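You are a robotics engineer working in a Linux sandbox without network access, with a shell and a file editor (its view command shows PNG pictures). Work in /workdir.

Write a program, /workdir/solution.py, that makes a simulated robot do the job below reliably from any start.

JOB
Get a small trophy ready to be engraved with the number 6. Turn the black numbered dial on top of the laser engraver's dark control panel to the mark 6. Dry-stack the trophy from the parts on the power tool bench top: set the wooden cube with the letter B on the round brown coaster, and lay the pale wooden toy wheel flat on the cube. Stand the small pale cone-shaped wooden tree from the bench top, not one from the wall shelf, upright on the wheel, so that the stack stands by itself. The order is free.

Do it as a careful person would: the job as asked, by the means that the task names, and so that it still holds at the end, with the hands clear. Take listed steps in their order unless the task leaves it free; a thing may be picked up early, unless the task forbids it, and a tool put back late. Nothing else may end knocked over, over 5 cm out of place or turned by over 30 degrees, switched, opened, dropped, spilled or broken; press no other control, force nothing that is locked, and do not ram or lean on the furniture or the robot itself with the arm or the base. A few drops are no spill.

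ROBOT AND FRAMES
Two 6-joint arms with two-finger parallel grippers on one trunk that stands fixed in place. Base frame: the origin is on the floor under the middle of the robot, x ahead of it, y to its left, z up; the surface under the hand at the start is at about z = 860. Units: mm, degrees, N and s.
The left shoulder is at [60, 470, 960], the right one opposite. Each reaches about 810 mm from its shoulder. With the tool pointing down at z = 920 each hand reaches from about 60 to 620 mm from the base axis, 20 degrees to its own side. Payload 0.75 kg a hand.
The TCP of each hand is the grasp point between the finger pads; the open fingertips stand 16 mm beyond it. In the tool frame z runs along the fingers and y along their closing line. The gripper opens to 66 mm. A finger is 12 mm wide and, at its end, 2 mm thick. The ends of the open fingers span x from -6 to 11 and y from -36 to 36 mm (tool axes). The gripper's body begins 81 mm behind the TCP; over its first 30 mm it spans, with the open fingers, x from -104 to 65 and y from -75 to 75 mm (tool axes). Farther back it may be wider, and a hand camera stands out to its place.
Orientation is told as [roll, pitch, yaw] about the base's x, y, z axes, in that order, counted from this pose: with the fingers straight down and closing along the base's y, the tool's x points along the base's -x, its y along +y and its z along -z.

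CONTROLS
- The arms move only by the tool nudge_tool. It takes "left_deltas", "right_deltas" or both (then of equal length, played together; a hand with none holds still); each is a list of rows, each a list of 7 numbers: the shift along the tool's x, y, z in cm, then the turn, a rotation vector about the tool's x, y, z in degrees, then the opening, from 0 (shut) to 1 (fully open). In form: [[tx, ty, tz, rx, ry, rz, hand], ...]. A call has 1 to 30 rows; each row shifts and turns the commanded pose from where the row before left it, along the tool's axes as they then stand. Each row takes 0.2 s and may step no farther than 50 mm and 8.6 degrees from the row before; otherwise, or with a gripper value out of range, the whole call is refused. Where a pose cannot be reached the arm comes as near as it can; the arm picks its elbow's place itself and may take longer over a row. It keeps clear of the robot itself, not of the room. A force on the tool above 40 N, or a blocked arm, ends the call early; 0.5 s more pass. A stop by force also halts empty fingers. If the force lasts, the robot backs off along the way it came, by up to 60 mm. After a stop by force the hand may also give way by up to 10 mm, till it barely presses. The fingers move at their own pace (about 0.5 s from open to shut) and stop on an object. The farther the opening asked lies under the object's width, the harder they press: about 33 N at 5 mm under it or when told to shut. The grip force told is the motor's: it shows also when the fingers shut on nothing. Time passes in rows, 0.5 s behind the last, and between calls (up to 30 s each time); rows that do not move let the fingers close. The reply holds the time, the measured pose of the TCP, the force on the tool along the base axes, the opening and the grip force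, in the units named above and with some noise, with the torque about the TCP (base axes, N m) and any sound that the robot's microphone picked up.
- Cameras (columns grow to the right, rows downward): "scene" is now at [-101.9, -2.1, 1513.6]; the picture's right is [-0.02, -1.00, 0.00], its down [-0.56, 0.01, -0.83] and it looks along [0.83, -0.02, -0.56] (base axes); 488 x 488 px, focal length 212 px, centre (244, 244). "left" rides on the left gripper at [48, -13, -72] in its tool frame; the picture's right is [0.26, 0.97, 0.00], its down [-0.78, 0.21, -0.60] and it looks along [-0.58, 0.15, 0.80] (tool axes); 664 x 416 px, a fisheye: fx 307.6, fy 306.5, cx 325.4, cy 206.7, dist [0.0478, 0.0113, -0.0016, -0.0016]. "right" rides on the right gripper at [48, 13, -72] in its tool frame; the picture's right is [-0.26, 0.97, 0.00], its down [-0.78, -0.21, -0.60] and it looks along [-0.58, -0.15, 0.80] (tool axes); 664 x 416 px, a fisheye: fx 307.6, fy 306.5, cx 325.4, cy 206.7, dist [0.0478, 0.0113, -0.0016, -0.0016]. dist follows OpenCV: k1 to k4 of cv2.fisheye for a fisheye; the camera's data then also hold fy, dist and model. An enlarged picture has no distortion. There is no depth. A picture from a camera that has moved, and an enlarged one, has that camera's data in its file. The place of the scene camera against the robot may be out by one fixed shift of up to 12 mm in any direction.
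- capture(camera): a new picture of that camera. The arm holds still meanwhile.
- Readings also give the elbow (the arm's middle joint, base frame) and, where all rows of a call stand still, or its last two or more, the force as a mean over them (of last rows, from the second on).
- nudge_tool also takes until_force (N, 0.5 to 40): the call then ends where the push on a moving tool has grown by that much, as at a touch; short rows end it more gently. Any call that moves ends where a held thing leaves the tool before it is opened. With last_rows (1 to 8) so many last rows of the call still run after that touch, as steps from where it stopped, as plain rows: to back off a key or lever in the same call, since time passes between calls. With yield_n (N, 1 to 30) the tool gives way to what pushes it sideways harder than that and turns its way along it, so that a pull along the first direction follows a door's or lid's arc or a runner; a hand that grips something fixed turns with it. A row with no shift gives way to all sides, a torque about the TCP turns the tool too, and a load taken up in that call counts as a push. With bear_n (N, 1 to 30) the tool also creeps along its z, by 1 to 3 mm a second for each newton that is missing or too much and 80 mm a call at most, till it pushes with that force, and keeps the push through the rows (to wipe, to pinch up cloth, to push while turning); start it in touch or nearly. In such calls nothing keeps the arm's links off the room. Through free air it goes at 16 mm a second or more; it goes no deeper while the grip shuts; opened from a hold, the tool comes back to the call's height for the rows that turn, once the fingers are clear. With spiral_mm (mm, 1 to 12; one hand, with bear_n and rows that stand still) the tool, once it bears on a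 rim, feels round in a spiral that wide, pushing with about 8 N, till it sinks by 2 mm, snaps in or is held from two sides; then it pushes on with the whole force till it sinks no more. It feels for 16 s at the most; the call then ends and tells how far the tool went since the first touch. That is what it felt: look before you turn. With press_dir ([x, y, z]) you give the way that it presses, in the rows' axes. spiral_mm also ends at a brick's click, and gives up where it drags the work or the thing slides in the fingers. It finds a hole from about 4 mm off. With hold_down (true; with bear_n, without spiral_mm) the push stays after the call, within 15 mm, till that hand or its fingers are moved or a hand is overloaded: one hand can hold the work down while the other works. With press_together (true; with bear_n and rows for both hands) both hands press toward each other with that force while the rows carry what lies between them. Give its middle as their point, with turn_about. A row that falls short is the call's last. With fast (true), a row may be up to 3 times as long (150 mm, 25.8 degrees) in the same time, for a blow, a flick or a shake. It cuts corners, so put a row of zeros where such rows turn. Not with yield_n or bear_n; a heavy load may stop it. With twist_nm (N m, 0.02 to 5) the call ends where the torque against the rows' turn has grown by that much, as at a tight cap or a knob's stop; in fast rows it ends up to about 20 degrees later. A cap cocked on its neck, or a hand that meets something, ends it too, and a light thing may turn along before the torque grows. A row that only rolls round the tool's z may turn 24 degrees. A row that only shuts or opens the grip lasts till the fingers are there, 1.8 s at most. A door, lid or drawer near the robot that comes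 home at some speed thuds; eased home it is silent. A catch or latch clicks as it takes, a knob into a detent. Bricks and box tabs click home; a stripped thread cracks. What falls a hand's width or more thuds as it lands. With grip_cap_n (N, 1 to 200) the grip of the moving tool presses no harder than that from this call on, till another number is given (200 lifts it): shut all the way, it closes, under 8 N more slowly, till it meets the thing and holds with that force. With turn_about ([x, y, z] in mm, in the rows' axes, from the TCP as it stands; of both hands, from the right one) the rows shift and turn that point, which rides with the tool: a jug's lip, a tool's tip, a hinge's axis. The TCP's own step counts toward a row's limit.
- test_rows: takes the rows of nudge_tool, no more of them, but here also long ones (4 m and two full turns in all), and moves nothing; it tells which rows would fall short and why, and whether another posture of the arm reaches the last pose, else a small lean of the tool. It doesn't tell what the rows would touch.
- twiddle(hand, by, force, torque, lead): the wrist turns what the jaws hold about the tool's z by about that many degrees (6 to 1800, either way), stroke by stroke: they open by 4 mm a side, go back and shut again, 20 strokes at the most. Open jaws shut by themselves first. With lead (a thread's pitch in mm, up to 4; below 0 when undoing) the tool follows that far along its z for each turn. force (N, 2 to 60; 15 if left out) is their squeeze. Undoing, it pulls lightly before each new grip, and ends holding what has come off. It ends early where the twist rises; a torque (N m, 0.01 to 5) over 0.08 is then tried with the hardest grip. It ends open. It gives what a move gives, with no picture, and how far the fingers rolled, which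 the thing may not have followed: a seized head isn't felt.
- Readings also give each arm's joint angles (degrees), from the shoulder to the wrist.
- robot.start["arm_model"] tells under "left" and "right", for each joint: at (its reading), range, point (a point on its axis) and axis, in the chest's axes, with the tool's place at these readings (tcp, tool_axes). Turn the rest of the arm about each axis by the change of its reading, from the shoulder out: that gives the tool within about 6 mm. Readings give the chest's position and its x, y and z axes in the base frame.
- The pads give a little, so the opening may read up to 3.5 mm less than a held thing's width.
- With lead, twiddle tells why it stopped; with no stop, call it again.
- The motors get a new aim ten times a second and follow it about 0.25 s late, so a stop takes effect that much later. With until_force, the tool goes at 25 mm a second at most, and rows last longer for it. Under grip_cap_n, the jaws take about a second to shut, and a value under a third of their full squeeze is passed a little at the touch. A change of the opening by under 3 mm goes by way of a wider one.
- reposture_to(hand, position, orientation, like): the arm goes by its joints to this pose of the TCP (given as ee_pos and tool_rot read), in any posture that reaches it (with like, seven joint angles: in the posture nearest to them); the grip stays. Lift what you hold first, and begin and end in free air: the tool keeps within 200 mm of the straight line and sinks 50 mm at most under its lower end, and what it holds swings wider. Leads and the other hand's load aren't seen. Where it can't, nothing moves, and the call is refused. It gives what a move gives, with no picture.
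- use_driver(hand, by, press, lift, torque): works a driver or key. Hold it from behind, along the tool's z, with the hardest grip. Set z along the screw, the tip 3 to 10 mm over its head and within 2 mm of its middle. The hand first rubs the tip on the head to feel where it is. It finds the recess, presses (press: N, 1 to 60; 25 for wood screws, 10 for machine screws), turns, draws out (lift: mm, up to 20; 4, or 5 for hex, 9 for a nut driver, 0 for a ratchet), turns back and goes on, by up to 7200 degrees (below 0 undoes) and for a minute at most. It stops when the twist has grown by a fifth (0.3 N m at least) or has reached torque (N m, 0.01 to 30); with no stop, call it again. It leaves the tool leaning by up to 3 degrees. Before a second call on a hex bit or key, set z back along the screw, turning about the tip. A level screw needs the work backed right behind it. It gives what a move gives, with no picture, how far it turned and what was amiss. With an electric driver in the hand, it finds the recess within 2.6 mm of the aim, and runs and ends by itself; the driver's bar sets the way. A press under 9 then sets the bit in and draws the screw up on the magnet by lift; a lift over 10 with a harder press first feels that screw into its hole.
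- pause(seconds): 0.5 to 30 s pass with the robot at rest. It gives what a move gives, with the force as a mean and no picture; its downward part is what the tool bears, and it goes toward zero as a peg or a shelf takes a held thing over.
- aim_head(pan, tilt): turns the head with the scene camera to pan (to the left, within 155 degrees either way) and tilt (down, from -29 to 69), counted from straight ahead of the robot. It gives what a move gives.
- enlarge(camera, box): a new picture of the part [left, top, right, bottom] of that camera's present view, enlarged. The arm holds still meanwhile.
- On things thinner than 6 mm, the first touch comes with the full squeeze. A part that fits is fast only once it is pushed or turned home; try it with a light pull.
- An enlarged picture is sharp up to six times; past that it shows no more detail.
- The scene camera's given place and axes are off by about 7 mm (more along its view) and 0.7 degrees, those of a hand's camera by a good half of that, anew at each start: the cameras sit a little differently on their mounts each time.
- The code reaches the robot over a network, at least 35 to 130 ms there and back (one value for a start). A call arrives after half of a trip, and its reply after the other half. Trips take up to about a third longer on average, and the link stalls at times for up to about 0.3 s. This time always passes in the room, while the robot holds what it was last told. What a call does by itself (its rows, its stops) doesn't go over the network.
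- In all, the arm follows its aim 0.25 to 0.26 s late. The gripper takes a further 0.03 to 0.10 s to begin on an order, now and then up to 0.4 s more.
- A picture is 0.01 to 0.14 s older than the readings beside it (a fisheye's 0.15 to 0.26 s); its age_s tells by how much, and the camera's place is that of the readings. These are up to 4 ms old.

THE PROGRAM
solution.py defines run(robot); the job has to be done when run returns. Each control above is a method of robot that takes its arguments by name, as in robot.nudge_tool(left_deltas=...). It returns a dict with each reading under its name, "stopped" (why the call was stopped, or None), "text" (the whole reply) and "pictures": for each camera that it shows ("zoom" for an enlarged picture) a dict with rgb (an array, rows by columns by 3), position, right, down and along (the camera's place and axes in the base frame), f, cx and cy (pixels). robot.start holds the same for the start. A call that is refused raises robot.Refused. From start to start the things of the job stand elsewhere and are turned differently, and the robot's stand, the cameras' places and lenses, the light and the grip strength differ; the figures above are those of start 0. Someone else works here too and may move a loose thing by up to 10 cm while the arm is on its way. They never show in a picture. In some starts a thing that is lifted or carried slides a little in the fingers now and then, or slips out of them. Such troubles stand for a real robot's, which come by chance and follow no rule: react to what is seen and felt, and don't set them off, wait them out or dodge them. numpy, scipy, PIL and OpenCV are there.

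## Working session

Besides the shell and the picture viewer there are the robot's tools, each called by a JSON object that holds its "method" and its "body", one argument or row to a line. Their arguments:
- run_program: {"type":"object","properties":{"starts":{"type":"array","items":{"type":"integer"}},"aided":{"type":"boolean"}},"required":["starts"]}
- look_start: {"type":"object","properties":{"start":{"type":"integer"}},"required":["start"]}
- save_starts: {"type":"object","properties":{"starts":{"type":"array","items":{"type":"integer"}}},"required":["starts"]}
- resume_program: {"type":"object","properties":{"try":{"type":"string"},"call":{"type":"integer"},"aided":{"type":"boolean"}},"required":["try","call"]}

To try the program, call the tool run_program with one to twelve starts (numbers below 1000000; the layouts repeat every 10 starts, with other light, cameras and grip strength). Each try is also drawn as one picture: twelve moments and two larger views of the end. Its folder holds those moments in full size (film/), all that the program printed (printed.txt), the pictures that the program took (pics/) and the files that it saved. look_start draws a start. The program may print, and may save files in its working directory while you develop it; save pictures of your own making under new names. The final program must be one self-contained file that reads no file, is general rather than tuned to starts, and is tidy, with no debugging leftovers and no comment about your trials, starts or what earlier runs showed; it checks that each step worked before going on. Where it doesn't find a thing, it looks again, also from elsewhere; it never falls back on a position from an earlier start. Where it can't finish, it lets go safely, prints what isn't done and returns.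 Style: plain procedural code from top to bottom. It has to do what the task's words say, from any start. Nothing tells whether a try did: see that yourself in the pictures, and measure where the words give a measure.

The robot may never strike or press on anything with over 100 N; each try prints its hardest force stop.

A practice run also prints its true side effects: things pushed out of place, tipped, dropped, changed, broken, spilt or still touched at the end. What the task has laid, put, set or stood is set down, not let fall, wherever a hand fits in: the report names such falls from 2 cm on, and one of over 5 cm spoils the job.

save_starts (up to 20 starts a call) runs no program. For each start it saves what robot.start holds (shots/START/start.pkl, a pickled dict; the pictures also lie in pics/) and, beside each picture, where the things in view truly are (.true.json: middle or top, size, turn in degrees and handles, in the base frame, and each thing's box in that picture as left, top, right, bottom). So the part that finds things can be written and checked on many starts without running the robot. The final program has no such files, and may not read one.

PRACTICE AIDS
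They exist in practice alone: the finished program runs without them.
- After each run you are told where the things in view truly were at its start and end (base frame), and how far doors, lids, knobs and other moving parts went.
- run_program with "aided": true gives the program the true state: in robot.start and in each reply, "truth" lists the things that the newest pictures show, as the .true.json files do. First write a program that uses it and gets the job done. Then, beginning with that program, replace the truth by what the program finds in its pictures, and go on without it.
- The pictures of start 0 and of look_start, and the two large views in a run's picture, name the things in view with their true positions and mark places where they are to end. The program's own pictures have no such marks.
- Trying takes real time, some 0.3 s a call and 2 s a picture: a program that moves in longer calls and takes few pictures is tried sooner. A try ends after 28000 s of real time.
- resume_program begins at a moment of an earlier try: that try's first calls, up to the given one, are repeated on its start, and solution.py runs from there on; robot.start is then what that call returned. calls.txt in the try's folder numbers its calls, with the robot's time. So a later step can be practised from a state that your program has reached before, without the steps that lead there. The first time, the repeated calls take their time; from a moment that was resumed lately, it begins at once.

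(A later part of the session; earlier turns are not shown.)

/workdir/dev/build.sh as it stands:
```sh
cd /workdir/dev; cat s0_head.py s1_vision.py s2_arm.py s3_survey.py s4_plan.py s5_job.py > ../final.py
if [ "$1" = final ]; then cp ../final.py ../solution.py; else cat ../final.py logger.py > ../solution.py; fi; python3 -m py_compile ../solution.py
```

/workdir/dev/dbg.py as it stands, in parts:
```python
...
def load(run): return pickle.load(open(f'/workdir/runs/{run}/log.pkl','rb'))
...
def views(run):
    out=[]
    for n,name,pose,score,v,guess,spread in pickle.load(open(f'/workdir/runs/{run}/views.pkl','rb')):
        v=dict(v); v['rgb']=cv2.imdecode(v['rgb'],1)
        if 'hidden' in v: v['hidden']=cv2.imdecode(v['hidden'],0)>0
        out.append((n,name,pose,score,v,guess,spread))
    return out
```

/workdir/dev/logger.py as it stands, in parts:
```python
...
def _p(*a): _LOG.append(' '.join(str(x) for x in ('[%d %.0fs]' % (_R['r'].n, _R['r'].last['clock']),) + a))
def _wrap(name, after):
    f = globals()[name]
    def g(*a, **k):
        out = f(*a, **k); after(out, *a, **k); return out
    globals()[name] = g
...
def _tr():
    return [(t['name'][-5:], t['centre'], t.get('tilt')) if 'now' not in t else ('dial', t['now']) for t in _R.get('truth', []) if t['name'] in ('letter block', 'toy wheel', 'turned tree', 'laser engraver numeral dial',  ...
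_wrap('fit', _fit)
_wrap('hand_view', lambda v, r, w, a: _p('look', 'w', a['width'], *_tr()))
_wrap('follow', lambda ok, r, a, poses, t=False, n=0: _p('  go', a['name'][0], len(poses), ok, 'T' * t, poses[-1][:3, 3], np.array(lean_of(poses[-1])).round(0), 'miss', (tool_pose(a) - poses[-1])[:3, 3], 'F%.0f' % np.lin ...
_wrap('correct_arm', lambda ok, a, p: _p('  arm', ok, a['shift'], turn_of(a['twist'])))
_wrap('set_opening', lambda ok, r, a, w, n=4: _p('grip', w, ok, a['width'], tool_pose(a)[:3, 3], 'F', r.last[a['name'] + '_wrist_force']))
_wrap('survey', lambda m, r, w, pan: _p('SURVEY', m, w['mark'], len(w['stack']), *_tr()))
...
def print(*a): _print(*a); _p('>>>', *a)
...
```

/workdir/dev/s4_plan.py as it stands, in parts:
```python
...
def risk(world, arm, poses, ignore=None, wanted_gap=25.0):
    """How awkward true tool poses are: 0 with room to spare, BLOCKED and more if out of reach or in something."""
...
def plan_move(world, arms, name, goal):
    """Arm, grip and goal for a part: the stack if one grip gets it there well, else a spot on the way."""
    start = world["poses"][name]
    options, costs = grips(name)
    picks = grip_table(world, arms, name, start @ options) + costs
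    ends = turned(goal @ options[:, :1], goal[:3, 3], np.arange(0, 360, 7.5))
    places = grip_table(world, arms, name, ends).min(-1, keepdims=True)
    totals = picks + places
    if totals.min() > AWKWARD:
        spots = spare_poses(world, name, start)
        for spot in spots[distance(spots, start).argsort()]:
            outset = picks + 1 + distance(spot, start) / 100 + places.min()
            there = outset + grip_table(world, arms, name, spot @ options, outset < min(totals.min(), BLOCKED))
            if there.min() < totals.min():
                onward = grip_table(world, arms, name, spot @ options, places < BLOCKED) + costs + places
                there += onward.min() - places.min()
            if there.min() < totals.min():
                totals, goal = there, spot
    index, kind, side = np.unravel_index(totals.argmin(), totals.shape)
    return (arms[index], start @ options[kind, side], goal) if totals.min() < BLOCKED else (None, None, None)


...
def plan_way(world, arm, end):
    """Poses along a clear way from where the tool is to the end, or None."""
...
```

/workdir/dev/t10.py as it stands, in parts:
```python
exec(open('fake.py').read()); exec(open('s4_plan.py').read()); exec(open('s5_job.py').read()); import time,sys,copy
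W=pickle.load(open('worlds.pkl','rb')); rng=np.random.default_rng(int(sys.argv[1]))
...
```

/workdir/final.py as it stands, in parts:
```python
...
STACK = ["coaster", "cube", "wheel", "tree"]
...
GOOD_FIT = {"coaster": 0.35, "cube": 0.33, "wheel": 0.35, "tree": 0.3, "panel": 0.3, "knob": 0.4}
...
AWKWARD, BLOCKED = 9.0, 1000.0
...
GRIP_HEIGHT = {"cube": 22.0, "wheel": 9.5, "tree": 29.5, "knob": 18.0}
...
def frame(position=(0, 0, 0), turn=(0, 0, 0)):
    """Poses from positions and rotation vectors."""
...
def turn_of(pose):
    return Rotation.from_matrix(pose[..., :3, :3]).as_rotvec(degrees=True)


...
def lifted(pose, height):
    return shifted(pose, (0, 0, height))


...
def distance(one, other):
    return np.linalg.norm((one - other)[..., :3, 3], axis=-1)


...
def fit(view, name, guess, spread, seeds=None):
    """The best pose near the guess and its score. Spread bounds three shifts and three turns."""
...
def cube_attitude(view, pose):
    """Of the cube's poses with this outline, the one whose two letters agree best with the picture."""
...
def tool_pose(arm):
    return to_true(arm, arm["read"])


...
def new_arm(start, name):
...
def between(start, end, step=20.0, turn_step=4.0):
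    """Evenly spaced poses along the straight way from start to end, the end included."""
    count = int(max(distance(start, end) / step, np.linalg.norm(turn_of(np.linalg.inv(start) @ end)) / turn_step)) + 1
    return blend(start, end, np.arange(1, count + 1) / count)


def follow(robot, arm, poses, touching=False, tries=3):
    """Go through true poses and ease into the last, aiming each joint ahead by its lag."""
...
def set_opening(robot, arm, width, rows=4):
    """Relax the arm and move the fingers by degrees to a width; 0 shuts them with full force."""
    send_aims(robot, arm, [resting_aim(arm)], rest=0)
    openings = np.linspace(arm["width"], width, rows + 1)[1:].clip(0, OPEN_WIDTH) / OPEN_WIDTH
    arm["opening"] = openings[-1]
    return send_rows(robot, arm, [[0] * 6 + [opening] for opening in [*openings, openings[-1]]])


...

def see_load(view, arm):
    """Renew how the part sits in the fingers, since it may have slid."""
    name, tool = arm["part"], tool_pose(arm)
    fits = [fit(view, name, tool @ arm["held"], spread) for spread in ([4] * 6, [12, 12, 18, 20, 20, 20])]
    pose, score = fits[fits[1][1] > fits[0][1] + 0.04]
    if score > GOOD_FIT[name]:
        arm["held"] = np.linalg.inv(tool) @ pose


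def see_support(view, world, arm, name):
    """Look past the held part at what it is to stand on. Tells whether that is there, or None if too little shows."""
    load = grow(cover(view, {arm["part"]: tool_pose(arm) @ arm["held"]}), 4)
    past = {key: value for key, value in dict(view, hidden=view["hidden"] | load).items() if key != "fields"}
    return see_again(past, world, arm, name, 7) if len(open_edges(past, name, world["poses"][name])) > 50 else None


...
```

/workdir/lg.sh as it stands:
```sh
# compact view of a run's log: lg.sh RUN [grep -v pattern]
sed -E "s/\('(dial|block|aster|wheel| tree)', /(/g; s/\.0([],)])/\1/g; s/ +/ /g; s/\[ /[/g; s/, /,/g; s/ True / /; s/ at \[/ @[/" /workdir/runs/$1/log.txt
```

{"method": "run_program", "body": {
  "starts": [36,52,47,54],
  "aided": true
}}

```text
start 36: the program crashed; ended at 48 s after 23 calls; force stops 0; side effects: engraver numeral is still touched; picture: runs/013_start36/film.png
truly, at the start (base frame, mm): laser engraver numeral dial middle [610.0, 180.0, 1064.0], turned to 90.0 degrees (shut 0.0, open 270.0); letter block middle [336.0, 74.0, 880.0], turned -90.0 degrees; coaster middle [524.0, 6.0, 867.0], turned 80.0 degrees; toy wheel middle [400.0, -50.0, 867.0], turned 90.0 degrees; turned tree middle [430.0, -170.0, 911.0], turned 90.0 degrees; laser engraver lid middle [596.0, 450.0, 1041.0], turned to -0.0 degrees (shut 0.0, open 92.0); battery pack release button middle [435.0, -345.0, 882.0], turned to -0.0 degrees (shut 0.0, open 12.0); battery pack middle [518.0, -530.0, 897.0], turned -139.0 degrees; laser engraver start button middle [500.0, 200.0, 1054.0], slid to -0.0 (shut 0.0, open 4.0); battery pack middle [490.0, -350.0, 886.0], turned -95.0 degrees; laser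 engraver mode dial middle [436.0, 180.0, 960.0], turned to -0.0 degrees (shut 0.0, open 90.0); cordless drill trigger middle [638.0, -563.0, 897.0], slid to -0.0 (shut 0.0, open 8.0); cordless drill middle [630.0, -560.0, 897.0], turned -83.0 degrees
truly, at the end (base frame, mm): laser engraver numeral dial middle [610.0, 180.0, 1064.0], turned to 178.8 degrees (shut 0.0, open 270.0); letter block middle [336.0, 74.0, 880.0], turned -90.0 degrees; coaster middle [524.0, 6.0, 867.0], turned 80.0 degrees; toy wheel middle [400.0, -50.0, 867.0], turned 90.0 degrees; turned tree middle [430.0, -170.0, 911.0], turned 90.0 degrees; laser engraver mode dial middle [436.0, 180.0, 960.0], turned to -0.0 degrees (shut 0.0, open 90.0); laser engraver lid middle [596.0, 450.0, 1041.0], turned to -0.0 degrees (shut 0.0, open 92.0); battery pack release button middle [435.0, -345.0, 882.0], turned to -0.0 degrees (shut 0.0, open 12.0); laser engraver plug middle [928.0, 80.0, 1020.0], turned -90.0 degrees; laser engraver cord middle [884.0, 103.0, 896.0]; battery pack middle [518.0, -530.0, 897.0], turned -139.0 degrees; battery pack middle [490.0, -350.0, 886.0], turned -95.0 degrees; power tool bench second upper drawer middle [525.0, 150.0, 732.0], slid to 0.0 (shut 0.0, open 336.0); turned tree middle [830.0, 176.0, 1470.0], turned -87.0 degrees; battery charger middle [740.0, -180.0, 888.0], turned -90.0 degrees; cordless drill trigger middle [638.0, -563.0, 897.0], slid to -0.0 (shut 0.0, open 8.0)
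truly, parts that move: laser engraver numeral dial turns from 0 (shut) to 270 (open) degrees: 90 at the start, 90 to 178.8 on the way, 178.8 at the end; laser engraver lid turns from 0 (shut) to 92 (open) degrees: -0 at the start, -0 to -0 on the way, -0 at the end; battery pack release button turns from 0 (shut) to 12 (open) degrees: -0 at the start, -0 to -0 on the way, -0 at the end; laser engraver start button slides from 0 (shut) to 4 (open) mm: -0 at the start, -0 to -0 on the way, -0 at the end; laser engraver mode dial turns from 0 (shut) to 90 (open) degrees: -0 at the start, -0 to -0 on the way, -0 at the end; cordless drill trigger slides from 0 (shut) to 8 (open) mm: -0 at the start, -0 to -0 on the way, -0 at the end; laser engraver stop button slides from 0 (shut) to 4 (open) mm: -0 at the start, -0 to -0 on the way, -0 at the end; power tool bench second upper drawer slides from 0 (shut) to 336 (open) mm: 0 at the start, 0 to 0 on the way, 0 at the end
calls 23 real 102
Traceback (most recent call last):
  File "solution.py", line 1354, in run
    try: _run(_R['r'])
         ~~~~^^^^^^^^^
  File "solution.py", line 1300, in run
    arm = None if dial_is_set(world) else turn_dial(robot, world, arms)
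                                          ~~~~~~~~~^^^^^^^^^^^^^^^^^^^^
  File "solution.py", line 1135, in turn_dial
    if not follow(robot, arm, turned(tool_pose(arm), world["poses"]["knob"][:3, 3], angles), touching=True):
           ~~~~~~^^^^^^^^^^^^^^^^^^^^^^^^^^^^^^^^^^^^^^^^^^^^^^^^^^^^^^^^^^^^^^^^^^^^^^^^^^^^^^^^^^^^^^^^^^
  File "solution.py", line 1333, in g
    out = f(*a, **k); after(out, *a, **k); return out
                      ~~~~~^^^^^^^^^^^^^^
TypeError: <lambda>() got an unexpected keyword argument 'touching'

start 52: the program crashed; ended at 46 s after 23 calls; force stops 0; side effects: engraver numeral is still touched; picture: runs/013_start52/film.png
truly, at the start (base frame, mm): laser engraver numeral dial middle [660.0, 230.0, 1064.0], turned to 90.0 degrees (shut 0.0, open 270.0); letter block middle [546.0, 132.0, 880.0], turned -118.0 degrees; coaster middle [627.0, -125.0, 867.0], turned -100.0 degrees; toy wheel middle [450.0, 0.0, 867.0], turned 90.0 degrees; turned tree middle [480.0, -120.0, 911.0], turned 90.0 degrees; laser engraver start button middle [550.0, 250.0, 1054.0], slid to -0.0 (shut 0.0, open 4.0); laser engraver mode dial middle [486.0, 230.0, 960.0], turned to -0.0 degrees (shut 0.0, open 90.0); laser engraver lid middle [646.0, 500.0, 1041.0], turned to -0.0 degrees (shut 0.0, open 92.0); battery pack middle [568.0, -480.0, 897.0], turned -139.0 degrees; battery pack release button middle [485.0, -295.0, 882.0], turned to -0.0 degrees (shut 0.0, open 12.0); laser engraver stop button middle [550.0, 210.0, 1054.0], slid to -0.0 (shut 0.0, open 4.0); battery pack middle [540.0, -300.0, 886.0], turned -95.0 degrees
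truly, at the end (base frame, mm): laser engraver numeral dial middle [660.0, 230.0, 1064.0], turned to 149.3 degrees (shut 0.0, open 270.0); letter block middle [546.0, 132.0, 880.0], turned -118.0 degrees; coaster middle [627.0, -125.0, 867.0], turned -100.0 degrees; toy wheel middle [450.0, 0.0, 867.0], turned 90.0 degrees; turned tree middle [480.0, -120.0, 911.0], turned 90.0 degrees; laser engraver start button middle [550.0, 250.0, 1054.0], slid to -0.0 (shut 0.0, open 4.0); laser engraver stop button middle [550.0, 210.0, 1054.0], slid to -0.0 (shut 0.0, open 4.0); laser engraver mode dial middle [486.0, 230.0, 960.0], turned to -0.0 degrees (shut 0.0, open 90.0); laser engraver lid middle [646.0, 500.0, 1041.0], turned to -0.0 degrees (shut 0.0, open 92.0); laser engraver plug middle [978.0, 130.0, 1020.0], turned -90.0 degrees; laser engraver cord middle [934.0, 153.0, 896.0]; power tool bench second upper drawer middle [575.0, 200.0, 732.0], slid to 0.0 (shut 0.0, open 336.0); battery pack middle [568.0, -480.0, 897.0], turned -139.0 degrees; battery pack release button middle [485.0, -295.0, 882.0], turned to -0.0 degrees (shut 0.0, open 12.0); battery pack middle [540.0, -300.0, 886.0], turned -95.0 degrees; turned tree middle [880.0, 226.0, 1470.0], turned -87.0 degrees
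truly, parts that move: laser engraver numeral dial turns from 0 (shut) to 270 (open) degrees: 90 at the start, 90 to 149.3 on the way, 149.3 at the end; laser engraver start button slides from 0 (shut) to 4 (open) mm: -0 at the start, -0 to -0 on the way, -0 at the end; laser engraver mode dial turns from 0 (shut) to 90 (open) degrees: -0 at the start, -0 to -0 on the way, -0 at the end; laser engraver lid turns from 0 (shut) to 92 (open) degrees: -0 at the start, -0 to -0 on the way, -0 at the end; battery pack release button turns from 0 (shut) to 12 (open) degrees: -0 at the start, -0 to -0 on the way, -0 at the end; laser engraver stop button slides from 0 (shut) to 4 (open) mm: -0 at the start, -0 to -0 on the way, -0 at the end; power tool bench second upper drawer slides from 0 (shut) to 336 (open) mm: 0 at the start, 0 to 0 on the way, 0 at the end
calls 23 real 94
Traceback (most recent call last):
  File "solution.py", line 1354, in run
    try: _run(_R['r'])
         ~~~~^^^^^^^^^
  File "solution.py", line 1300, in run
    arm = None if dial_is_set(world) else turn_dial(robot, world, arms)
                                          ~~~~~~~~~^^^^^^^^^^^^^^^^^^^^
  File "solution.py", line 1135, in turn_dial
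    if not follow(robot, arm, turned(tool_pose(arm), world["poses"]["knob"][:3, 3], angles), touching=True):
           ~~~~~~^^^^^^^^^^^^^^^^^^^^^^^^^^^^^^^^^^^^^^^^^^^^^^^^^^^^^^^^^^^^^^^^^^^^^^^^^^^^^^^^^^^^^^^^^^
  File "solution.py", line 1333, in g
    out = f(*a, **k); after(out, *a, **k); return out
                      ~~~~~^^^^^^^^^^^^^^
TypeError: <lambda>() got an unexpected keyword argument 'touching'

start 47: the program crashed; ended at 45 s after 22 calls; force stops 0; side effects: engraver numeral is still touched; picture: runs/013_start47/film.png
truly, at the start (base frame, mm): laser engraver numeral dial middle [560.0, 230.0, 1064.0], turned to 90.0 degrees (shut 0.0, open 270.0); letter block middle [326.0, 206.0, 880.0], turned -58.0 degrees; coaster middle [490.0, 63.0, 867.0], turned -90.0 degrees; toy wheel middle [350.0, 0.0, 867.0], turned 90.0 degrees; turned tree middle [380.0, -120.0, 911.0], turned 90.0 degrees; laser engraver lid middle [546.0, 500.0, 1041.0], turned to -0.0 degrees (shut 0.0, open 92.0); battery pack middle [468.0, -480.0, 897.0], turned -139.0 degrees; laser engraver mode dial middle [386.0, 230.0, 960.0], turned to -0.0 degrees (shut 0.0, open 90.0); battery pack release button middle [385.0, -295.0, 882.0], turned to -0.0 degrees (shut 0.0, open 12.0); battery pack middle [440.0, -300.0, 886.0], turned -95.0 degrees; cordless drill trigger middle [588.0, -513.0, 897.0], slid to -0.0 (shut 0.0, open 8.0); cordless drill middle [580.0, -510.0, 897.0], turned -83.0 degrees
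truly, at the end (base frame, mm): laser engraver numeral dial middle [560.0, 230.0, 1064.0], turned to 179.0 degrees (shut 0.0, open 270.0); letter block middle [326.0, 206.0, 880.0], turned -58.0 degrees; coaster middle [490.0, 63.0, 867.0], turned -90.0 degrees; toy wheel middle [350.0, 0.0, 867.0], turned 90.0 degrees; turned tree middle [380.0, -120.0, 911.0], turned 90.0 degrees; laser engraver start button middle [450.0, 250.0, 1054.0], slid to -0.0 (shut 0.0, open 4.0); laser engraver mode dial middle [386.0, 230.0, 960.0], turned to -0.0 degrees (shut 0.0, open 90.0); laser engraver lid middle [546.0, 500.0, 1041.0], turned to -0.0 degrees (shut 0.0, open 92.0); battery pack middle [468.0, -480.0, 897.0], turned -139.0 degrees; laser engraver plug middle [878.0, 130.0, 1020.0], turned -90.0 degrees; battery pack release button middle [385.0, -295.0, 882.0], turned to -0.0 degrees (shut 0.0, open 12.0); laser engraver cord middle [834.0, 153.0, 896.0]; battery pack middle [440.0, -300.0, 886.0], turned -95.0 degrees; power tool bench second upper drawer middle [475.0, 200.0, 732.0], slid to 0.0 (shut 0.0, open 336.0); cordless drill trigger middle [588.0, -513.0, 897.0], slid to -0.0 (shut 0.0, open 8.0); cordless drill middle [580.0, -510.0, 897.0], turned -83.0 degrees
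truly, parts that move: laser engraver numeral dial turns from 0 (shut) to 270 (open) degrees: 90 at the start, 90 to 179 on the way, 179 at the end; laser engraver lid turns from 0 (shut) to 92 (open) degrees: -0 at the start, -0 to -0 on the way, -0 at the end; laser engraver mode dial turns from 0 (shut) to 90 (open) degrees: -0 at the start, -0 to -0 on the way, -0 at the end; battery pack release button turns from 0 (shut) to 12 (open) degrees: -0 at the start, -0 to -0 on the way, -0 at the end; cordless drill trigger slides from 0 (shut) to 8 (open) mm: -0 at the start, -0 to -0 on the way, -0 at the end; laser engraver stop button slides from 0 (shut) to 4 (open) mm: -0 at the start, -0 to -0 on the way, -0 at the end; laser engraver start button slides from 0 (shut) to 4 (open) mm: -0 at the start, -0 to -0 on the way, -0 at the end; power tool bench second upper drawer slides from 0 (shut) to 336 (open) mm: 0 at the start, 0 to 0 on the way, 0 at the end
calls 22 real 94
Traceback (most recent call last):
  File "solution.py", line 1354, in run
    try: _run(_R['r'])
         ~~~~^^^^^^^^^
  File "solution.py", line 1300, in run
    arm = None if dial_is_set(world) else turn_dial(robot, world, arms)
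                                          ~~~~~~~~~^^^^^^^^^^^^^^^^^^^^
  File "solution.py", line 1135, in turn_dial
    if not follow(robot, arm, turned(tool_pose(arm), world["poses"]["knob"][:3, 3], angles), touching=True):
           ~~~~~~^^^^^^^^^^^^^^^^^^^^^^^^^^^^^^^^^^^^^^^^^^^^^^^^^^^^^^^^^^^^^^^^^^^^^^^^^^^^^^^^^^^^^^^^^^
  File "solution.py", line 1333, in g
    out = f(*a, **k); after(out, *a, **k); return out
                      ~~~~~^^^^^^^^^^^^^^
TypeError: <lambda>() got an unexpected keyword argument 'touching'

start 54: the program crashed; ended at 45 s after 22 calls; force stops 0; side effects: engraver numeral is still touched; picture: runs/013_start54/film.png
truly, at the start (base frame, mm): laser engraver numeral dial middle [560.0, 330.0, 1064.0], turned to 90.0 degrees (shut 0.0, open 270.0); letter block middle [338.0, 176.0, 880.0], turned 130.0 degrees; coaster middle [630.0, 153.0, 867.0], turned -180.0 degrees; toy wheel middle [350.0, 100.0, 867.0], turned 90.0 degrees; turned tree middle [380.0, -20.0, 911.0], turned 90.0 degrees; laser engraver mode dial middle [386.0, 330.0, 960.0], turned to -0.0 degrees (shut 0.0, open 90.0); laser engraver lid middle [546.0, 600.0, 1041.0], turned to -0.0 degrees (shut 0.0, open 92.0); battery pack release button middle [473.0, -435.0, 897.0], turned to -0.0 degrees (shut 0.0, open 12.0); battery pack middle [468.0, -380.0, 897.0], turned -139.0 degrees; cordless drill trigger middle [588.0, -413.0, 897.0], slid to -0.0 (shut 0.0, open 8.0); battery pack release button middle [385.0, -195.0, 882.0], turned to -0.0 degrees (shut 0.0, open 12.0); battery pack middle [468.0, -730.0, 897.0], turned -167.0 degrees; cordless drill middle [580.0, -410.0, 897.0], turned -83.0 degrees; battery pack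 middle [440.0, -200.0, 886.0], turned -95.0 degrees; cordless drill chuck middle [640.0, -518.0, 897.0], turned to 0.0 degrees (shut 0.0, open 360.0)
truly, at the end (base frame, mm): laser engraver numeral dial middle [560.0, 330.0, 1064.0], turned to 177.9 degrees (shut 0.0, open 270.0); letter block middle [338.0, 176.0, 880.0], turned 130.0 degrees; coaster middle [630.0, 153.0, 867.0], turned -180.0 degrees; toy wheel middle [350.0, 100.0, 867.0], turned 90.0 degrees; turned tree middle [380.0, -20.0, 911.0], turned 90.0 degrees; laser engraver start button middle [450.0, 350.0, 1054.0], slid to -0.0 (shut 0.0, open 4.0); laser engraver stop button middle [450.0, 310.0, 1054.0], slid to -0.0 (shut 0.0, open 4.0); laser engraver mode dial middle [386.0, 330.0, 960.0], turned to -0.0 degrees (shut 0.0, open 90.0); laser engraver lid middle [546.0, 600.0, 1041.0], turned to -0.0 degrees (shut 0.0, open 92.0); battery pack release button middle [473.0, -435.0, 897.0], turned to -0.0 degrees (shut 0.0, open 12.0); battery pack middle [468.0, -380.0, 897.0], turned -139.0 degrees; laser engraver plug middle [878.0, 230.0, 1020.0], turned -90.0 degrees; laser engraver cord middle [834.0, 253.0, 896.0]; power tool bench second upper drawer middle [475.0, 300.0, 732.0], slid to 0.0 (shut 0.0, open 336.0); cordless drill trigger middle [588.0, -413.0, 897.0], slid to -0.0 (shut 0.0, open 8.0); battery pack release button middle [385.0, -195.0, 882.0], turned to -0.0 degrees (shut 0.0, open 12.0)
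truly, parts that move: laser engraver numeral dial turns from 0 (shut) to 270 (open) degrees: 90 at the start, 90 to 177.9 on the way, 177.9 at the end; laser engraver mode dial turns from 0 (shut) to 90 (open) degrees: -0 at the start, -0 to -0 on the way, -0 at the end; laser engraver lid turns from 0 (shut) to 92 (open) degrees: -0 at the start, -0 to -0 on the way, -0 at the end; battery pack release button turns from 0 (shut) to 12 (open) degrees: -0 at the start, -0 to -0 on the way, -0 at the end; cordless drill trigger slides from 0 (shut) to 8 (open) mm: -0 at the start, -0 to -0 on the way, -0 at the end; battery pack release button turns from 0 (shut) to 12 (open) degrees: -0 at the start, -0 to -0 on the way, -0 at the end; cordless drill chuck turns from 0 (shut) to 360 (open) degrees: 0 at the start, 0 to 0 on the way, 0 at the end; laser engraver start button slides from 0 (shut) to 4 (open) mm: -0 at the start, -0 to -0 on the way, -0 at the end
calls 22 real 98
Traceback (most recent call last):
  File "solution.py", line 1354, in run
    try: _run(_R['r'])
         ~~~~^^^^^^^^^
  File "solution.py", line 1300, in run
    arm = None if dial_is_set(world) else turn_dial(robot, world, arms)
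                                          ~~~~~~~~~^^^^^^^^^^^^^^^^^^^^
  File "solution.py", line 1135, in turn_dial
    if not follow(robot, arm, turned(tool_pose(arm), world["poses"]["knob"][:3, 3], angles), touching=True):
           ~~~~~~^^^^^^^^^^^^^^^^^^^^^^^^^^^^^^^^^^^^^^^^^^^^^^^^^^^^^^^^^^^^^^^^^^^^^^^^^^^^^^^^^^^^^^^^^^
  File "solution.py", line 1333, in g
    out = f(*a, **k); after(out, *a, **k); return out
                      ~~~~~^^^^^^^^^^^^^^
TypeError: <lambda>() got an unexpected keyword argument 'touching'
```

```bash
cd /workdir/dev && python3 - <<'EOF'
def sub(path, old, new):
    s = open(path).read(); assert s.count(old) == 1, (path, old, s.count(old)); open(path, 'w').write(s.replace(old, new))
sub('logger.py', "poses, t=False, n=0: _p('  go', a['name'][0], len(poses), ok, 'T' * t,", "poses, touching=False, n=0: _p('  go', a['name'][0], len(poses), ok, 'T' * touching,")
sub('logger.py', "_p('look', 'w', a['width'], *_tr())", "_p('look', 'L' * int(v['located']), 'w', a['width'], *_tr())")
sub('logger.py', "_wrap('correct_arm', lambda ok, a, p: _p('  arm', ok, a['shift'], turn_of(a['twist'])))", "_wrap('correct_arm', lambda ok, a, p: _p('  arm', ok, a['shift'], turn_of(a['twist'])))\n_wrap('plan_move', lambda o, w, a, n, g: _p('PLAN', n, o[0] and o[0]['name'], 'direct' if o[2] is g else o[2] is not None and (o[2][:3, 3], o[2][:3, 2]), 'from', w['poses'][n][:3, 3], w['poses'][n][:3, 2]))")
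sub('s4_plan.py', '''                there += onward.min() - places.min()
''', '''                there += min(onward.min(), AWKWARD * (4 - spot[2, 2])) - places.min()
''')
EOF
sh build.sh; wc ../final.py; python3 t10.py 1 9
```

```text
 1314  8250 62982 ../final.py
13 cube 0 [408.  40.] 0 r108/40(1.0)>r45/40(0.6) n18 h39 4s
14 cube 90 [344. 188.] 119 l-61/2(0.5)>l27/2(0.6) n25 h43 | l-153/-34(2.6)>l15/56(1.6) n44 h57 7s
13 cube -90 [438.  49.] -35 NONE 1s
17 tree 104 [387. -93.] 101 r103/-24(2.3)>r2/80(2.3) n36 h98 3s
13 tree 104 [ 409. -234.] -165 r-165/-36(4.0)>r-40/68(1.6) n57 h88 4s
13 wheel 90 [ 416. -101.] 42 r42/-10(2.2)>r-28/80(4.8) n33 h74 3s
13 wheel 0 [ 377. -116.] 0 r58/8(0.1)>r7/8(1.1) n15 h79 2s
15 cube 180 [493.  -1.] 53 r53/40(0.2)>r-13/40(1.1) n20 h62 | r77/28(0.5)>r10/28(0.2) n20 h62 | r100/48(2.2)>r-50/-42(2.8) n47 h157 | r130/-42(3.0)>r45/48(0.7) n48 h77 16s
14 tree 0 [560.  45.] 0 l-34/36(0.0)>l-18/36(0.1) n11 h93 2s
```

{"method": "run_program", "body": {
  "starts": [36,52],
  "aided": true
}}

```text
start 36: the program ran to its end; ended at 315 s after 147 calls; force stops 0; side effects: none; picture: runs/014_start36/film.png
truly, at the start (base frame, mm): laser engraver numeral dial middle [610.0, 180.0, 1064.0], turned to 90.0 degrees (shut 0.0, open 270.0); letter block middle [336.0, 74.0, 880.0], turned -90.0 degrees; coaster middle [524.0, 6.0, 867.0], turned 80.0 degrees; toy wheel middle [400.0, -50.0, 867.0], turned 90.0 degrees; turned tree middle [430.0, -170.0, 911.0], turned 90.0 degrees; laser engraver lid middle [596.0, 450.0, 1041.0], turned to -0.0 degrees (shut 0.0, open 92.0); battery pack release button middle [435.0, -345.0, 882.0], turned to -0.0 degrees (shut 0.0, open 12.0); battery pack middle [518.0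, -530.0, 897.0], turned -139.0 degrees; laser engraver start button middle [500.0, 200.0, 1054.0], slid to -0.0 (shut 0.0, open 4.0); battery pack middle [490.0, -350.0, 886.0], turned -95.0 degrees; laser engraver mode dial middle [436.0, 180.0, 960.0], turned to -0.0 degrees (shut 0.0, open 90.0); cordless drill trigger middle [638.0, -563.0, 897.0], slid to -0.0 (shut 0.0, open 8.0); cordless drill middle [630.0, -560.0, 897.0], turned -83.0 degrees
truly, at the end (base frame, mm): laser engraver numeral dial middle [610.0, 180.0, 1064.0], turned to 180.4 degrees (shut 0.0, open 270.0); letter block middle [527.0, 7.0, 894.0], turned -135.0 degrees; coaster middle [524.0, 6.0, 867.0], turned 80.0 degrees; toy wheel middle [527.0, 5.0, 921.0], turned 105.0 degrees; turned tree middle [528.0, 6.0, 979.0], turned 116.0 degrees; laser engraver lid middle [596.0, 450.0, 1041.0], turned to -0.0 degrees (shut 0.0, open 92.0); battery pack release button middle [435.0, -345.0, 882.0], turned to -0.0 degrees (shut 0.0, open 12.0); battery pack middle [518.0, -530.0, 897.0], turned -139.0 degrees; battery pack middle [490.0, -350.0, 886.0], turned -95.0 degrees; laser engraver mode dial middle [436.0, 180.0, 960.0], turned to -0.0 degrees (shut 0.0, open 90.0); cordless drill trigger middle [638.0, -563.0, 897.0], slid to -0.0 (shut 0.0, open 8.0); cordless drill middle [630.0, -560.0, 897.0], turned -83.0 degrees
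truly, parts that move: laser engraver numeral dial turns from 0 (shut) to 270 (open) degrees: 90 at the start, 90 to 180.5 on the way, 180.4 at the end; laser engraver lid turns from 0 (shut) to 92 (open) degrees: -0 at the start, -0 to -0 on the way, -0 at the end; battery pack release button turns from 0 (shut) to 12 (open) degrees: -0 at the start, -0 to -0 on the way, -0 at the end; laser engraver start button slides from 0 (shut) to 4 (open) mm: -0 at the start, -0 to -0 on the way, -0 at the end; laser engraver mode dial turns from 0 (shut) to 90 (open) degrees: -0 at the start, -0 to -0 on the way, -0 at the end; cordless drill trigger slides from 0 (shut) to 8 (open) mm: -0 at the start, -0 to -0 on the way, -0 at the end; laser engraver stop button slides from 0 (shut) to 4 (open) mm: -0 at the start, -0 to -0 on the way, -0 at the end; power tool bench second upper drawer slides from 0 (shut) to 336 (open) mm: 0 at the start, 0 to 0 on the way, 0 at the end
The dial is set and the trophy stands.
calls 147 real 724

start 52: the program ran to its end; ended at 366 s after 168 calls; force stops 0; side effects: none; picture: runs/014_start52/film.png
truly, at the start (base frame, mm): laser engraver numeral dial middle [660.0, 230.0, 1064.0], turned to 90.0 degrees (shut 0.0, open 270.0); letter block middle [546.0, 132.0, 880.0], turned -118.0 degrees; coaster middle [627.0, -125.0, 867.0], turned -100.0 degrees; toy wheel middle [450.0, 0.0, 867.0], turned 90.0 degrees; turned tree middle [480.0, -120.0, 911.0], turned 90.0 degrees; laser engraver start button middle [550.0, 250.0, 1054.0], slid to -0.0 (shut 0.0, open 4.0); laser engraver mode dial middle [486.0, 230.0, 960.0], turned to -0.0 degrees (shut 0.0, open 90.0); laser engraver lid middle [646.0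, 500.0, 1041.0], turned to -0.0 degrees (shut 0.0, open 92.0); battery pack middle [568.0, -480.0, 897.0], turned -139.0 degrees; battery pack release button middle [485.0, -295.0, 882.0], turned to -0.0 degrees (shut 0.0, open 12.0); laser engraver stop button middle [550.0, 210.0, 1054.0], slid to -0.0 (shut 0.0, open 4.0); battery pack middle [540.0, -300.0, 886.0], turned -95.0 degrees
truly, at the end (base frame, mm): laser engraver numeral dial middle [660.0, 230.0, 1064.0], turned to 179.1 degrees (shut 0.0, open 270.0); letter block middle [629.0, -125.0, 894.0], turned -135.0 degrees; coaster middle [627.0, -125.0, 867.0], turned -100.0 degrees; toy wheel middle [631.0, -126.0, 921.0], turned 104.0 degrees; turned tree middle [631.0, -127.0, 979.0], turned 71.0 degrees; laser engraver start button middle [550.0, 250.0, 1054.0], slid to -0.0 (shut 0.0, open 4.0); laser engraver mode dial middle [486.0, 230.0, 960.0], turned to -0.0 degrees (shut 0.0, open 90.0); laser engraver lid middle [646.0, 500.0, 1041.0], turned to -0.0 degrees (shut 0.0, open 92.0); battery pack middle [568.0, -480.0, 897.0], turned -139.0 degrees; battery pack release button middle [485.0, -295.0, 882.0], turned to -0.0 degrees (shut 0.0, open 12.0); laser engraver stop button middle [550.0, 210.0, 1054.0], slid to -0.0 (shut 0.0, open 4.0); battery pack middle [540.0, -300.0, 886.0], turned -95.0 degrees
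truly, parts that move: laser engraver numeral dial turns from 0 (shut) to 270 (open) degrees: 90 at the start, 90 to 179.1 on the way, 179.1 at the end; laser engraver start button slides from 0 (shut) to 4 (open) mm: -0 at the start, -0 to -0 on the way, -0 at the end; laser engraver mode dial turns from 0 (shut) to 90 (open) degrees: -0 at the start, -0 to -0 on the way, -0 at the end; laser engraver lid turns from 0 (shut) to 92 (open) degrees: -0 at the start, -0 to -0 on the way, -0 at the end; battery pack release button turns from 0 (shut) to 12 (open) degrees: -0 at the start, -0 to -0 on the way, -0 at the end; laser engraver stop button slides from 0 (shut) to 4 (open) mm: -0 at the start, -0 to -0 on the way, -0 at the end; power tool bench second upper drawer slides from 0 (shut) to 336 (open) mm: 0 at the start, 0 to 0 on the way, 0 at the end; power tool bench second centre drawer slides from 0 (shut) to 336 (open) mm: 0 at the start, 0 to 0 on the way, 0 at the end
The cube is not where it was seen.
The dial is set and the trophy stands.
calls 168 real 871
```

```bash
cd /workdir && cp final.py v3.py && sh lg.sh 014_start52 | grep -v 'fit head' | grep -v '  arm ' | grep -v '] arm ' | sed -n '26,125p' | sed -E 's/\(17[0-9.]*\) //; s/\(\[627,-125,867\],0\)//; s/\(\[480,-120,911\],0\)//; s/\(\[450,0,867\],0\)//' | cut -c1-150
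```

```text
[43 90s] grip 0 31.5 [642.9 220.8 1078.1] F [-12,5.5,-1.7]
[44 93s] go l 11 T [643.3 223.1 1078.1] [-38. 44.] miss [-0.6 -2.3 -2.5] F28 [46. 34.]
[46 96s] grip 66.0 65.5 [642.5 220.2 1074. ] F [15.3,-4.6,8.1]
[47 99s] go l 8 [610.2 246.1 1117.4] [-38. 44.] miss [1.5 0.7 -1.8] F27 [37. 42.]
[48 106s] go l 22 [285. 461.4 1161.6] [-1. 1.] miss [-0.4 0.3 0.3] F15 [-8. 80.]
[59 107s] SURVEY [] 5.9 1 ([546,132,880],0)   
[59 107s] PLAN cube right direct from [537.2 124.1 860. ] [0. 0. 1.]
[61 132s] go r 29 [484.9 25.5 984.8] [62. 45.] miss [0.6 0.6 2.5] F13 [46. 53.]
[62 132s] look L w 66.0 ([546,132,880],0)   
[63 137s] go r 7 [509.6 72.1 931.8] [62. 52.] miss [-2.7 -0.8 -2.2] F13 [60. 42.]
[64 137s] look L w 66.0 ([451,159,880],0)   
[64 137s] fit hand cube 0.05 [-4.5 0.6 1.5] [0. 0. 1.9] @[532.7 124.7 861.5]
[64 137s] fit hand cube 0.05 [0.3 0.1 -0.5] [0.4 -0.5 0.1] @[533. 124.8 861. ]
[64 137s] >>> The cube is not where it was seen.
[65 141s] go r 8 [486.4 28.6 965. ] [62. 51.] miss [0.9 0.7 -2.9] F24 [48. 58.]
[67 150s] go r 33 [298.2 -485.3 1158.2] [-0. -3.] miss [-0.9 -2. 1.8] F8 [-8. 79.]
[78 151s] SURVEY [] 5.9 1 ([451,159,880],0)   
[78 151s] PLAN cube right direct from [442.7 151. 860. ] [0. 0. 1.]
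[80 180s] go r 31 [385.2 60.8 982.3] [57. 45.] miss [-0.3 -0.2 0.2] F18 [41. 62.]
[81 180s] look L w 66.0 ([451,159,880],0)   
[82 184s] go r 6 [415. 107.6 932.4] [57. 48.] miss [-1. 0.5 -0.1] F20 [54. 50.]
[83 184s] look L w 66.0 ([451,159,880],0)   
[83 184s] fit hand cube 0.58 [-0.2 -0.5 0.5] [-0. 0. -0.7] @[442.5 150.5 860.5]
[84 188s] go r 6 [428.9 129.8 908.8] [57. 48.] miss [0.9 -0.9 -0.9] F28 [63. 38.]
[85 188s] look L w 66.0 ([451,159,880],0)   
[85 188s] fit hand cube 0.52 [0.5 0.2 -0.4] [-0. -0. -0.3] @[443. 150.7 860. ]
[86 191s] go r 5 [439.2 144.9 892.3] [56. 48.] miss [-0.4 -0.2 -0.2] F31 [70. 27.]
[88 195s] grip 0 39.0 [438.8 145.7 891.7] F [2.2,5,-0.9]
[89 197s] go r 5 [438.8 145.7 911.7] [57. 48.] miss [-0.9 0.7 -0.2] F38 [70. 25.]
[90 197s] look L w 38.9 ([449,161,900],0)   
[90 197s] fit hand cube 0.54 [-0.2 0.7 -0.2] [0.5 0. 0.8] @[441.4 153.1 879.3]
[90 197s] fit hand cube 0.53 [-1.2 1.1 0.1] [-1.6 0.8 4.7] @[440.4 153.6 879.7]
[92 207s] go r 29 [585.8 -165.2 925.9] [45. 48.] miss [0.9 -0.7 -2.4] F19 [41. 76.]
[93 207s] look L w 38.9 ([597,-151,915],2)   
[93 207s] fit hand cube 0.58 [-0.7 0.5 -0.5] [-1.7 -1.3 3.2] @[589.6 -157. 894.7]
[93 207s] fit hand cube 0.60 [-0.5 0.3 -0.6] [-0.9 -1.7 1.7] @[589.8 -157.2 894.5]
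[93 207s] fit hand coaster 0.68 [0.4 -0. -0.3] [0. 0. 0.] @[620. -131.4 859.7]
[94 212s] go r 6 [614.2 -136.4 926. ] [41. 49.] miss [-0.8 2. -1.3] F23 [48. 64.]
[95 212s] look L w 38.9 ([626,-124,912],2)   
[95 212s] fit hand cube 0.56 [0.4 -0.6 -0.2] [1.1 -0.6 -2.6] @[619.2 -130.5 890.9]
[95 212s] fit hand cube 0.47 [4.9 3.7 -3.3] [1.3 -2.5 -3.1] @[623.8 -126.2 887.8]
[95 212s] fit hand coaster 0.71 [0. 0.6 0.3] [0. 0. 0.] @[620. -130.8 860. ]
[96 214s] go r 2 [614.3 -136.2 913.4] [44. 50.] miss [-0.8 -0.3 1.7] F3 [49. 65.]
[97 217s] go r 7 T [614.3 -136.2 901.4] [44. 50.] miss [1.5 -0. 4.2] F6 [50. 65.]
[99 220s] grip 66.0 65.9 [616.8 -136.5 906.4] F [1,0.4,-2.5]
[100 223s] go r 8 [582.9 -168.3 944.3] [43. 51.] miss [0.6 0.5 -0.1] F18 [39. 77.]
[101 230s] go r 27 [297.1 -484.3 1157.9] [-1. -3.] miss [1. 0.5 2.2] F13 [-8. 79.]
[111 231s] SURVEY [] 5.95 2 ([629,-125,894],0)   
[111 231s] PLAN wheel right direct from [442.6 -6.9 860. ] [0. 0. 1.]
[113 253s] go r 28 [396.4 -33.5 970.4] [30. 12.] miss [1.4 -0.7 0.5] F18 [47. 43.]
[114 253s] look L w 65.9 ([629,-125,894],0)   
[115 257s] go r 7 [412.2 -24.4 931.3] [30. 32.] miss [0.2 -0.8 -2.2] F17 [40. 70.]
[116 257s] look L w 65.9 ([629,-125,894],0)   
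[116 257s] fit hand wheel 0.54 [0.3 0.4 -0.4] [0. 0. 0.] @[442.9 -6.4 859.6]
[117 261s] go r 6 [429. -14.5 900.3] [30. 32.] miss [-0.6 -0.1 0.6] F16 [45. 65.]
[118 261s] look L w 65.9 ([629,-125,894],0)   
[118 261s] fit hand wheel 0.52 [0.1 -0. 0. ] [0. 0. 0.] @[443. -6.5 859.6]
[119 264s] go r 5 [440.2 -8.1 880. ] [30. 32.] miss [0.2 -0. 1. ] F15 [49. 63.]
[121 268s] grip 0 46.5 [441.1 -8.4 881.8] F [4.4,6,1.6]
[122 270s] go r 5 [441.1 -8.4 901.8] [30. 32.] miss [-0.2 -0.6 -2.7] F9 [48. 61.]
[123 270s] look L w 46.5 ([629,-125,894],0)  ([451,0,885],0) 
[123 270s] fit hand wheel 0.52 [1.3 -0.3 0.7] [-0.1 -0.1 2.5] @[443.7 -7.4 877.7]
[123 270s] fit hand wheel 0.39 [7.5 -0.9 4.2] [-10.9 19.5 -2.4] @[449.9 -8. 881.1]
[124 277s] go r 18 [618.3 -133.8 955.5] [42. 32.] miss [0.8 0.1 2.3] F27 [55. 36.]
[125 277s] look L w 46.5 ([629,-125,894],0)  ([628,-120,946],2) 
[125 277s] fit hand wheel 0.50 [0.3 -0.1 -0.1] [-0.1 -0.1 -1.8] @[620.6 -126.6 939.2]
[125 277s] fit hand wheel 0.39 [6. 10.8 14.2] [2.6 17.5 -5.9] @[626.3 -115.8 953.4]
[125 277s] fit hand cube 0.61 [-0.1 -0.9 1. ] [0. 0. 0.4] @[620.9 -132.4 875. ]
[126 280s] go r 3 [618. -134.7 943.6] [44. 32.] miss [-0.3 -0.1 0.5] F7 [56. 38.]
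[127 283s] go r 7 T [618. -134.7 931.6] [44. 32.] miss [1.6 -0.3 3.6] F8 [57. 39.]
[129 286s] grip 66.0 66.0 [619.2 -135.9 936.5] F [4.5,1.9,0.4]
[130 289s] go r 8 [596.4 -158. 987.4] [45. 32.] miss [-0. -0.7 -0.6] F26 [47. 45.]
[131 296s] go r 25 [295. -482.7 1158.4] [0. -3.] miss [-0.2 1. 2.1] F6 [-8. 79.]
[140 297s] SURVEY [] 5.95 3 ([629,-125,894],0)  ([629,-126,921],0) 
[140 297s] PLAN tree right direct from [474.7 -127.1 860.5] [-0. 0. 1.]
[141 314s] go r 21 [440.9 -164.7 985.8] [49. 16.] miss [0.3 -0.6 -1.2] F4 [29. 72.]
[142 314s] look L w 66.0 ([629,-125,894],0)  ([629,-126,921],0) 
[143 318s] go r 7 [449.6 -152.8 944.3] [49. 36.] miss [-0.5 -0.8 -0.1] F6 [24. 93.]
[144 318s] look L w 66.0 ([629,-125,894],0)  ([629,-126,921],0) 
[144 318s] fit hand tree 0.45 [-0.2 0.4 0.6] [-0. 0. 0.] @[474.5 -126.7 861.1]
[145 322s] go r 6 [463.9 -136.9 915.8] [49. 36.] miss [0.4 -1.3 -1.5] F13 [30. 90.]
[146 322s] look L w 66.0 ([629,-125,894],0)  ([629,-126,921],0) 
[146 322s] fit hand tree 0.43 [-0.2 0.1 0. ] [-0. 0. 0.] @[474.3 -126.6 861.2]
[147 325s] go r 4 [473.3 -126.4 896.4] [49. 36.] miss [-0.5 -1.5 -0.5] F14 [34. 87.]
[149 328s] grip 0 46.2 [473. -127.6 896.4] F [3.4,1.6,0.1]
[150 331s] go r 5 [473. -127.6 916.4] [49. 36.] miss [-0.3 0.6 -3. ] F10 [33. 86.]
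[151 331s] look L w 46.2 ([629,-125,894],0)  ([629,-126,921],0) ([481,-121,928],0)
[151 331s] fit hand tree 0.53 [0.3 -1. 0. ] [0.5 0.9 0.1] @[474. -126.7 878.2]
[151 331s] fit hand tree 0.53 [0.3 -0.9 0.1] [0.4 0.9 -5.2] @[474. -126.7 878.2]
[152 337s] go r 14 [619.8 -132.2 983.2] [30. 36.] miss [0.2 0.3 0. ] F28 [52. 39.]
[153 337s] look L w 46.2 ([629,-125,894],0)  ([629,-126,921],0) ([627,-125,996],1)
[153 337s] fit hand tree 0.49 [-0.5 0.1 -0.1] [0. 0.8 -0.5] @[619.2 -130.2 946.9]
[153 337s] fit hand tree 0.48 [-0.5 0.2 -0.1] [0.1 0.8 -0.3] @[619.2 -130.1 946.9]
[153 337s] fit hand wheel 0.56 [0.6 -0.1 0.3] [0. 0. 0.] @[622. -132.6 914.3]
[154 340s] go r 2 [620.4 -132.4 970.6] [31. 37.] miss [0.2 -0.1 -3. ] F10 [52. 42.]
[155 342s] go r 1 [620.4 -132.4 970.6] [31. 37.] miss [0.1 -0.5 -0. ] F24 [52. 42.]
[156 344s] go r 7 T [620.4 -132.4 958.6] [31. 37.] miss [1.8 1.1 5.4] F20 [52. 43.]
[158 347s] grip 66.0 65.8 [623.5 -131.5 965.6] F [8.7,5.5,0.2]
[159 349s] go r 8 [590.6 -148.6 1012.8] [30. 38.] miss [-0.1 -0.6 2.8] F24 [42. 52.]
[160 356s] go r 25 [294.6 -482.4 1156.7] [-0. -3.] miss [-0.4 0.2 2.2] F14 [-8. 79.]
```

```bash
cd /workdir/dev && python3 - <<'EOF'
s = open('s5_job.py').read()
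a, b = s.index('def see_load('), s.index('def see_support(')
s = s[:a] + '''def see_load(view, arm):
    """Renew how the part sits in the fingers, since it may have slid or turned between the pads."""
    name, tool = arm["part"], tool_pose(arm)
    slides = np.random.default_rng(0).uniform(-1, 1, (2500, 6)) * (18, 0, 24, 0, 30, 0)
    seeds = (slides.reshape(-1, 3) @ tool[:3, :3].T).reshape(-1, 6)
    slid, _ = fit(view, name, tool @ arm["held"], [24, 24, 24, 30, 30, 30], seeds)
    fits = [fit(view, name, guess, [4] * 6) for guess in (tool @ arm["held"], slid)]
    pose, score = fits[fits[1][1] > fits[0][1] + 0.03]
    if score > GOOD_FIT[name] * 0.8:
        arm["held"] = np.linalg.inv(tool) @ pose


''' + s[b:]
open('s5_job.py', 'w').write(s)
EOF
cat > t11.py <<'EOF'
for f in ['s0_head.py','s1_vision.py','s2_arm.py','s3_survey.py','s4_plan.py','s5_job.py','dbg.py']: exec(open('/workdir/dev/'+f).read())
rng=np.random.default_rng(0); import collections; E=collections.defaultdict(list)
for r in ['014_start36','014_start52','012_start41','012_start43','012_start48','012_start47']:
    V=views(r); st=pickle.load(open('/workdir/shots/0/start.pkl','rb')); log=open(f'/workdir/runs/{r}/log.txt').read(); last=-1
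    for n,name,pose,score,v,guess,spread in V:
        if v['dist'] is None or name not in STACK[1:] or spread[3]!=4 or n==last or score<.4: continue
        last=n; best=None
        for h in('left','right'):
            a=new_arm(st,h); tool=v['pose']@np.linalg.inv(a['camera']); y=abs((np.linalg.inv(tool)@pose@frame((0,0,GRIP_HEIGHT[name])))[1,3])
            if best is None or y<best[0]: best=(y,a,tool)
        _,a,tool=best
        if name=='cube': pose=cube_attitude(v,pose)
        pose=fit(v,name,pose,[3]*6)[0]
        for k in range(3):
            d=rng.uniform(-1,1,3)*(10,14,22); held=frame((d[0],0,d[1]),(0,d[2],0))@np.linalg.inv(tool)@pose
            arm=dict(a,read=tool,part=name,held=held); see_load(v,arm); p=tool@arm['held']
            E[name].append((distance(p,pose),np.degrees(np.arccos(min(1,p[:3,2]@pose[:3,2])))))
for n in E: e=np.array(E[n]); print(n,len(e),'mm',np.percentile(e[:,0],[50,80,90,100]),'deg',np.percentile(e[:,1],[50,80,90,100]))
EOF
python3 t11.py
cat > harness.py <<'EOF'


# ======== practice only: drop parts on the way to the stack
WANTED_MARK = 3
_H = {'left': dict(DROPS), 'on': False}
_set_down, _travel = set_down, travel
def set_down(robot, world, arm, goal, support=None):
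    _H['on'] = support is not None and _H['left'][arm['part']] > 0
    _set_down(robot, world, arm, goal, support); _H['on'] = False
def travel(robot, world, arm, end):
    if not _H['on']: return _travel(robot, world, arm, end)
    rng = _H.setdefault('rng', np.random.default_rng(int(np.sum(robot.start['pictures']['scene']['rgb'])) + SEED))
    way = plan_way(world, arm, end)
    if way is None: return False
    _H['on'] = False; _H['left'][arm['part']] -= 1
    far = rng.uniform(*FAR); k = max(1, int(np.argmax(np.linalg.norm((way - end)[:, :2, 3], axis=1) < far + 1)))
    follow(robot, arm, way[:k + 1])
    for _ in range(12 * (rng.random() < TUMBLE)):
        p = lifted(tool_pose(arm), 8) @ frame(turn=(rng.uniform(-25, 25), rng.choice([-1, 1]) * rng.uniform(35, 55), 0))
        w = between(tool_pose(arm), p)
        if risk(world, arm, w, arm['part']).max() < BLOCKED: follow(robot, arm, w); break
    _p('DROP', arm['part'], round(far), (tool_pose(arm) @ arm['held'])[:3, 3], (tool_pose(arm) @ arm['held'])[:3, 2])
    set_opening(robot, arm, 66, 1); arm['width'] = 66
    return False
EOF
cat > build.sh <<'EOF'
cd /workdir/dev; cat s0_head.py s1_vision.py s2_arm.py s3_survey.py s4_plan.py s5_job.py > ../final.py
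if [ "$1" = final ]; then cp ../final.py ../solution.py; elif [ "$1" = drop ]; then (cat ../final.py logger.py; echo "$2"; cat harness.py) > ../solution.py; else cat ../final.py logger.py > ../solution.py; fi; python3 -m py_compile ../solution.py
EOF
sh build.sh drop "DROPS = {'cube': 1, 'wheel': 1, 'tree': 1}; FAR = (20, 70); TUMBLE = 0.4; SEED = 0"
```

```text
cube 33 mm [ 0.13  0.56  6.82 10.43] deg [ 0.21  0.41  1.04 21.15]
wheel 39 mm [ 0.24 10.82 29.14 41.2 ] deg [ 0.38 11.13 21.82 34.91]
tree 36 mm [0.1  0.16 0.18 0.29] deg [0.   0.32 0.39 0.49]
```

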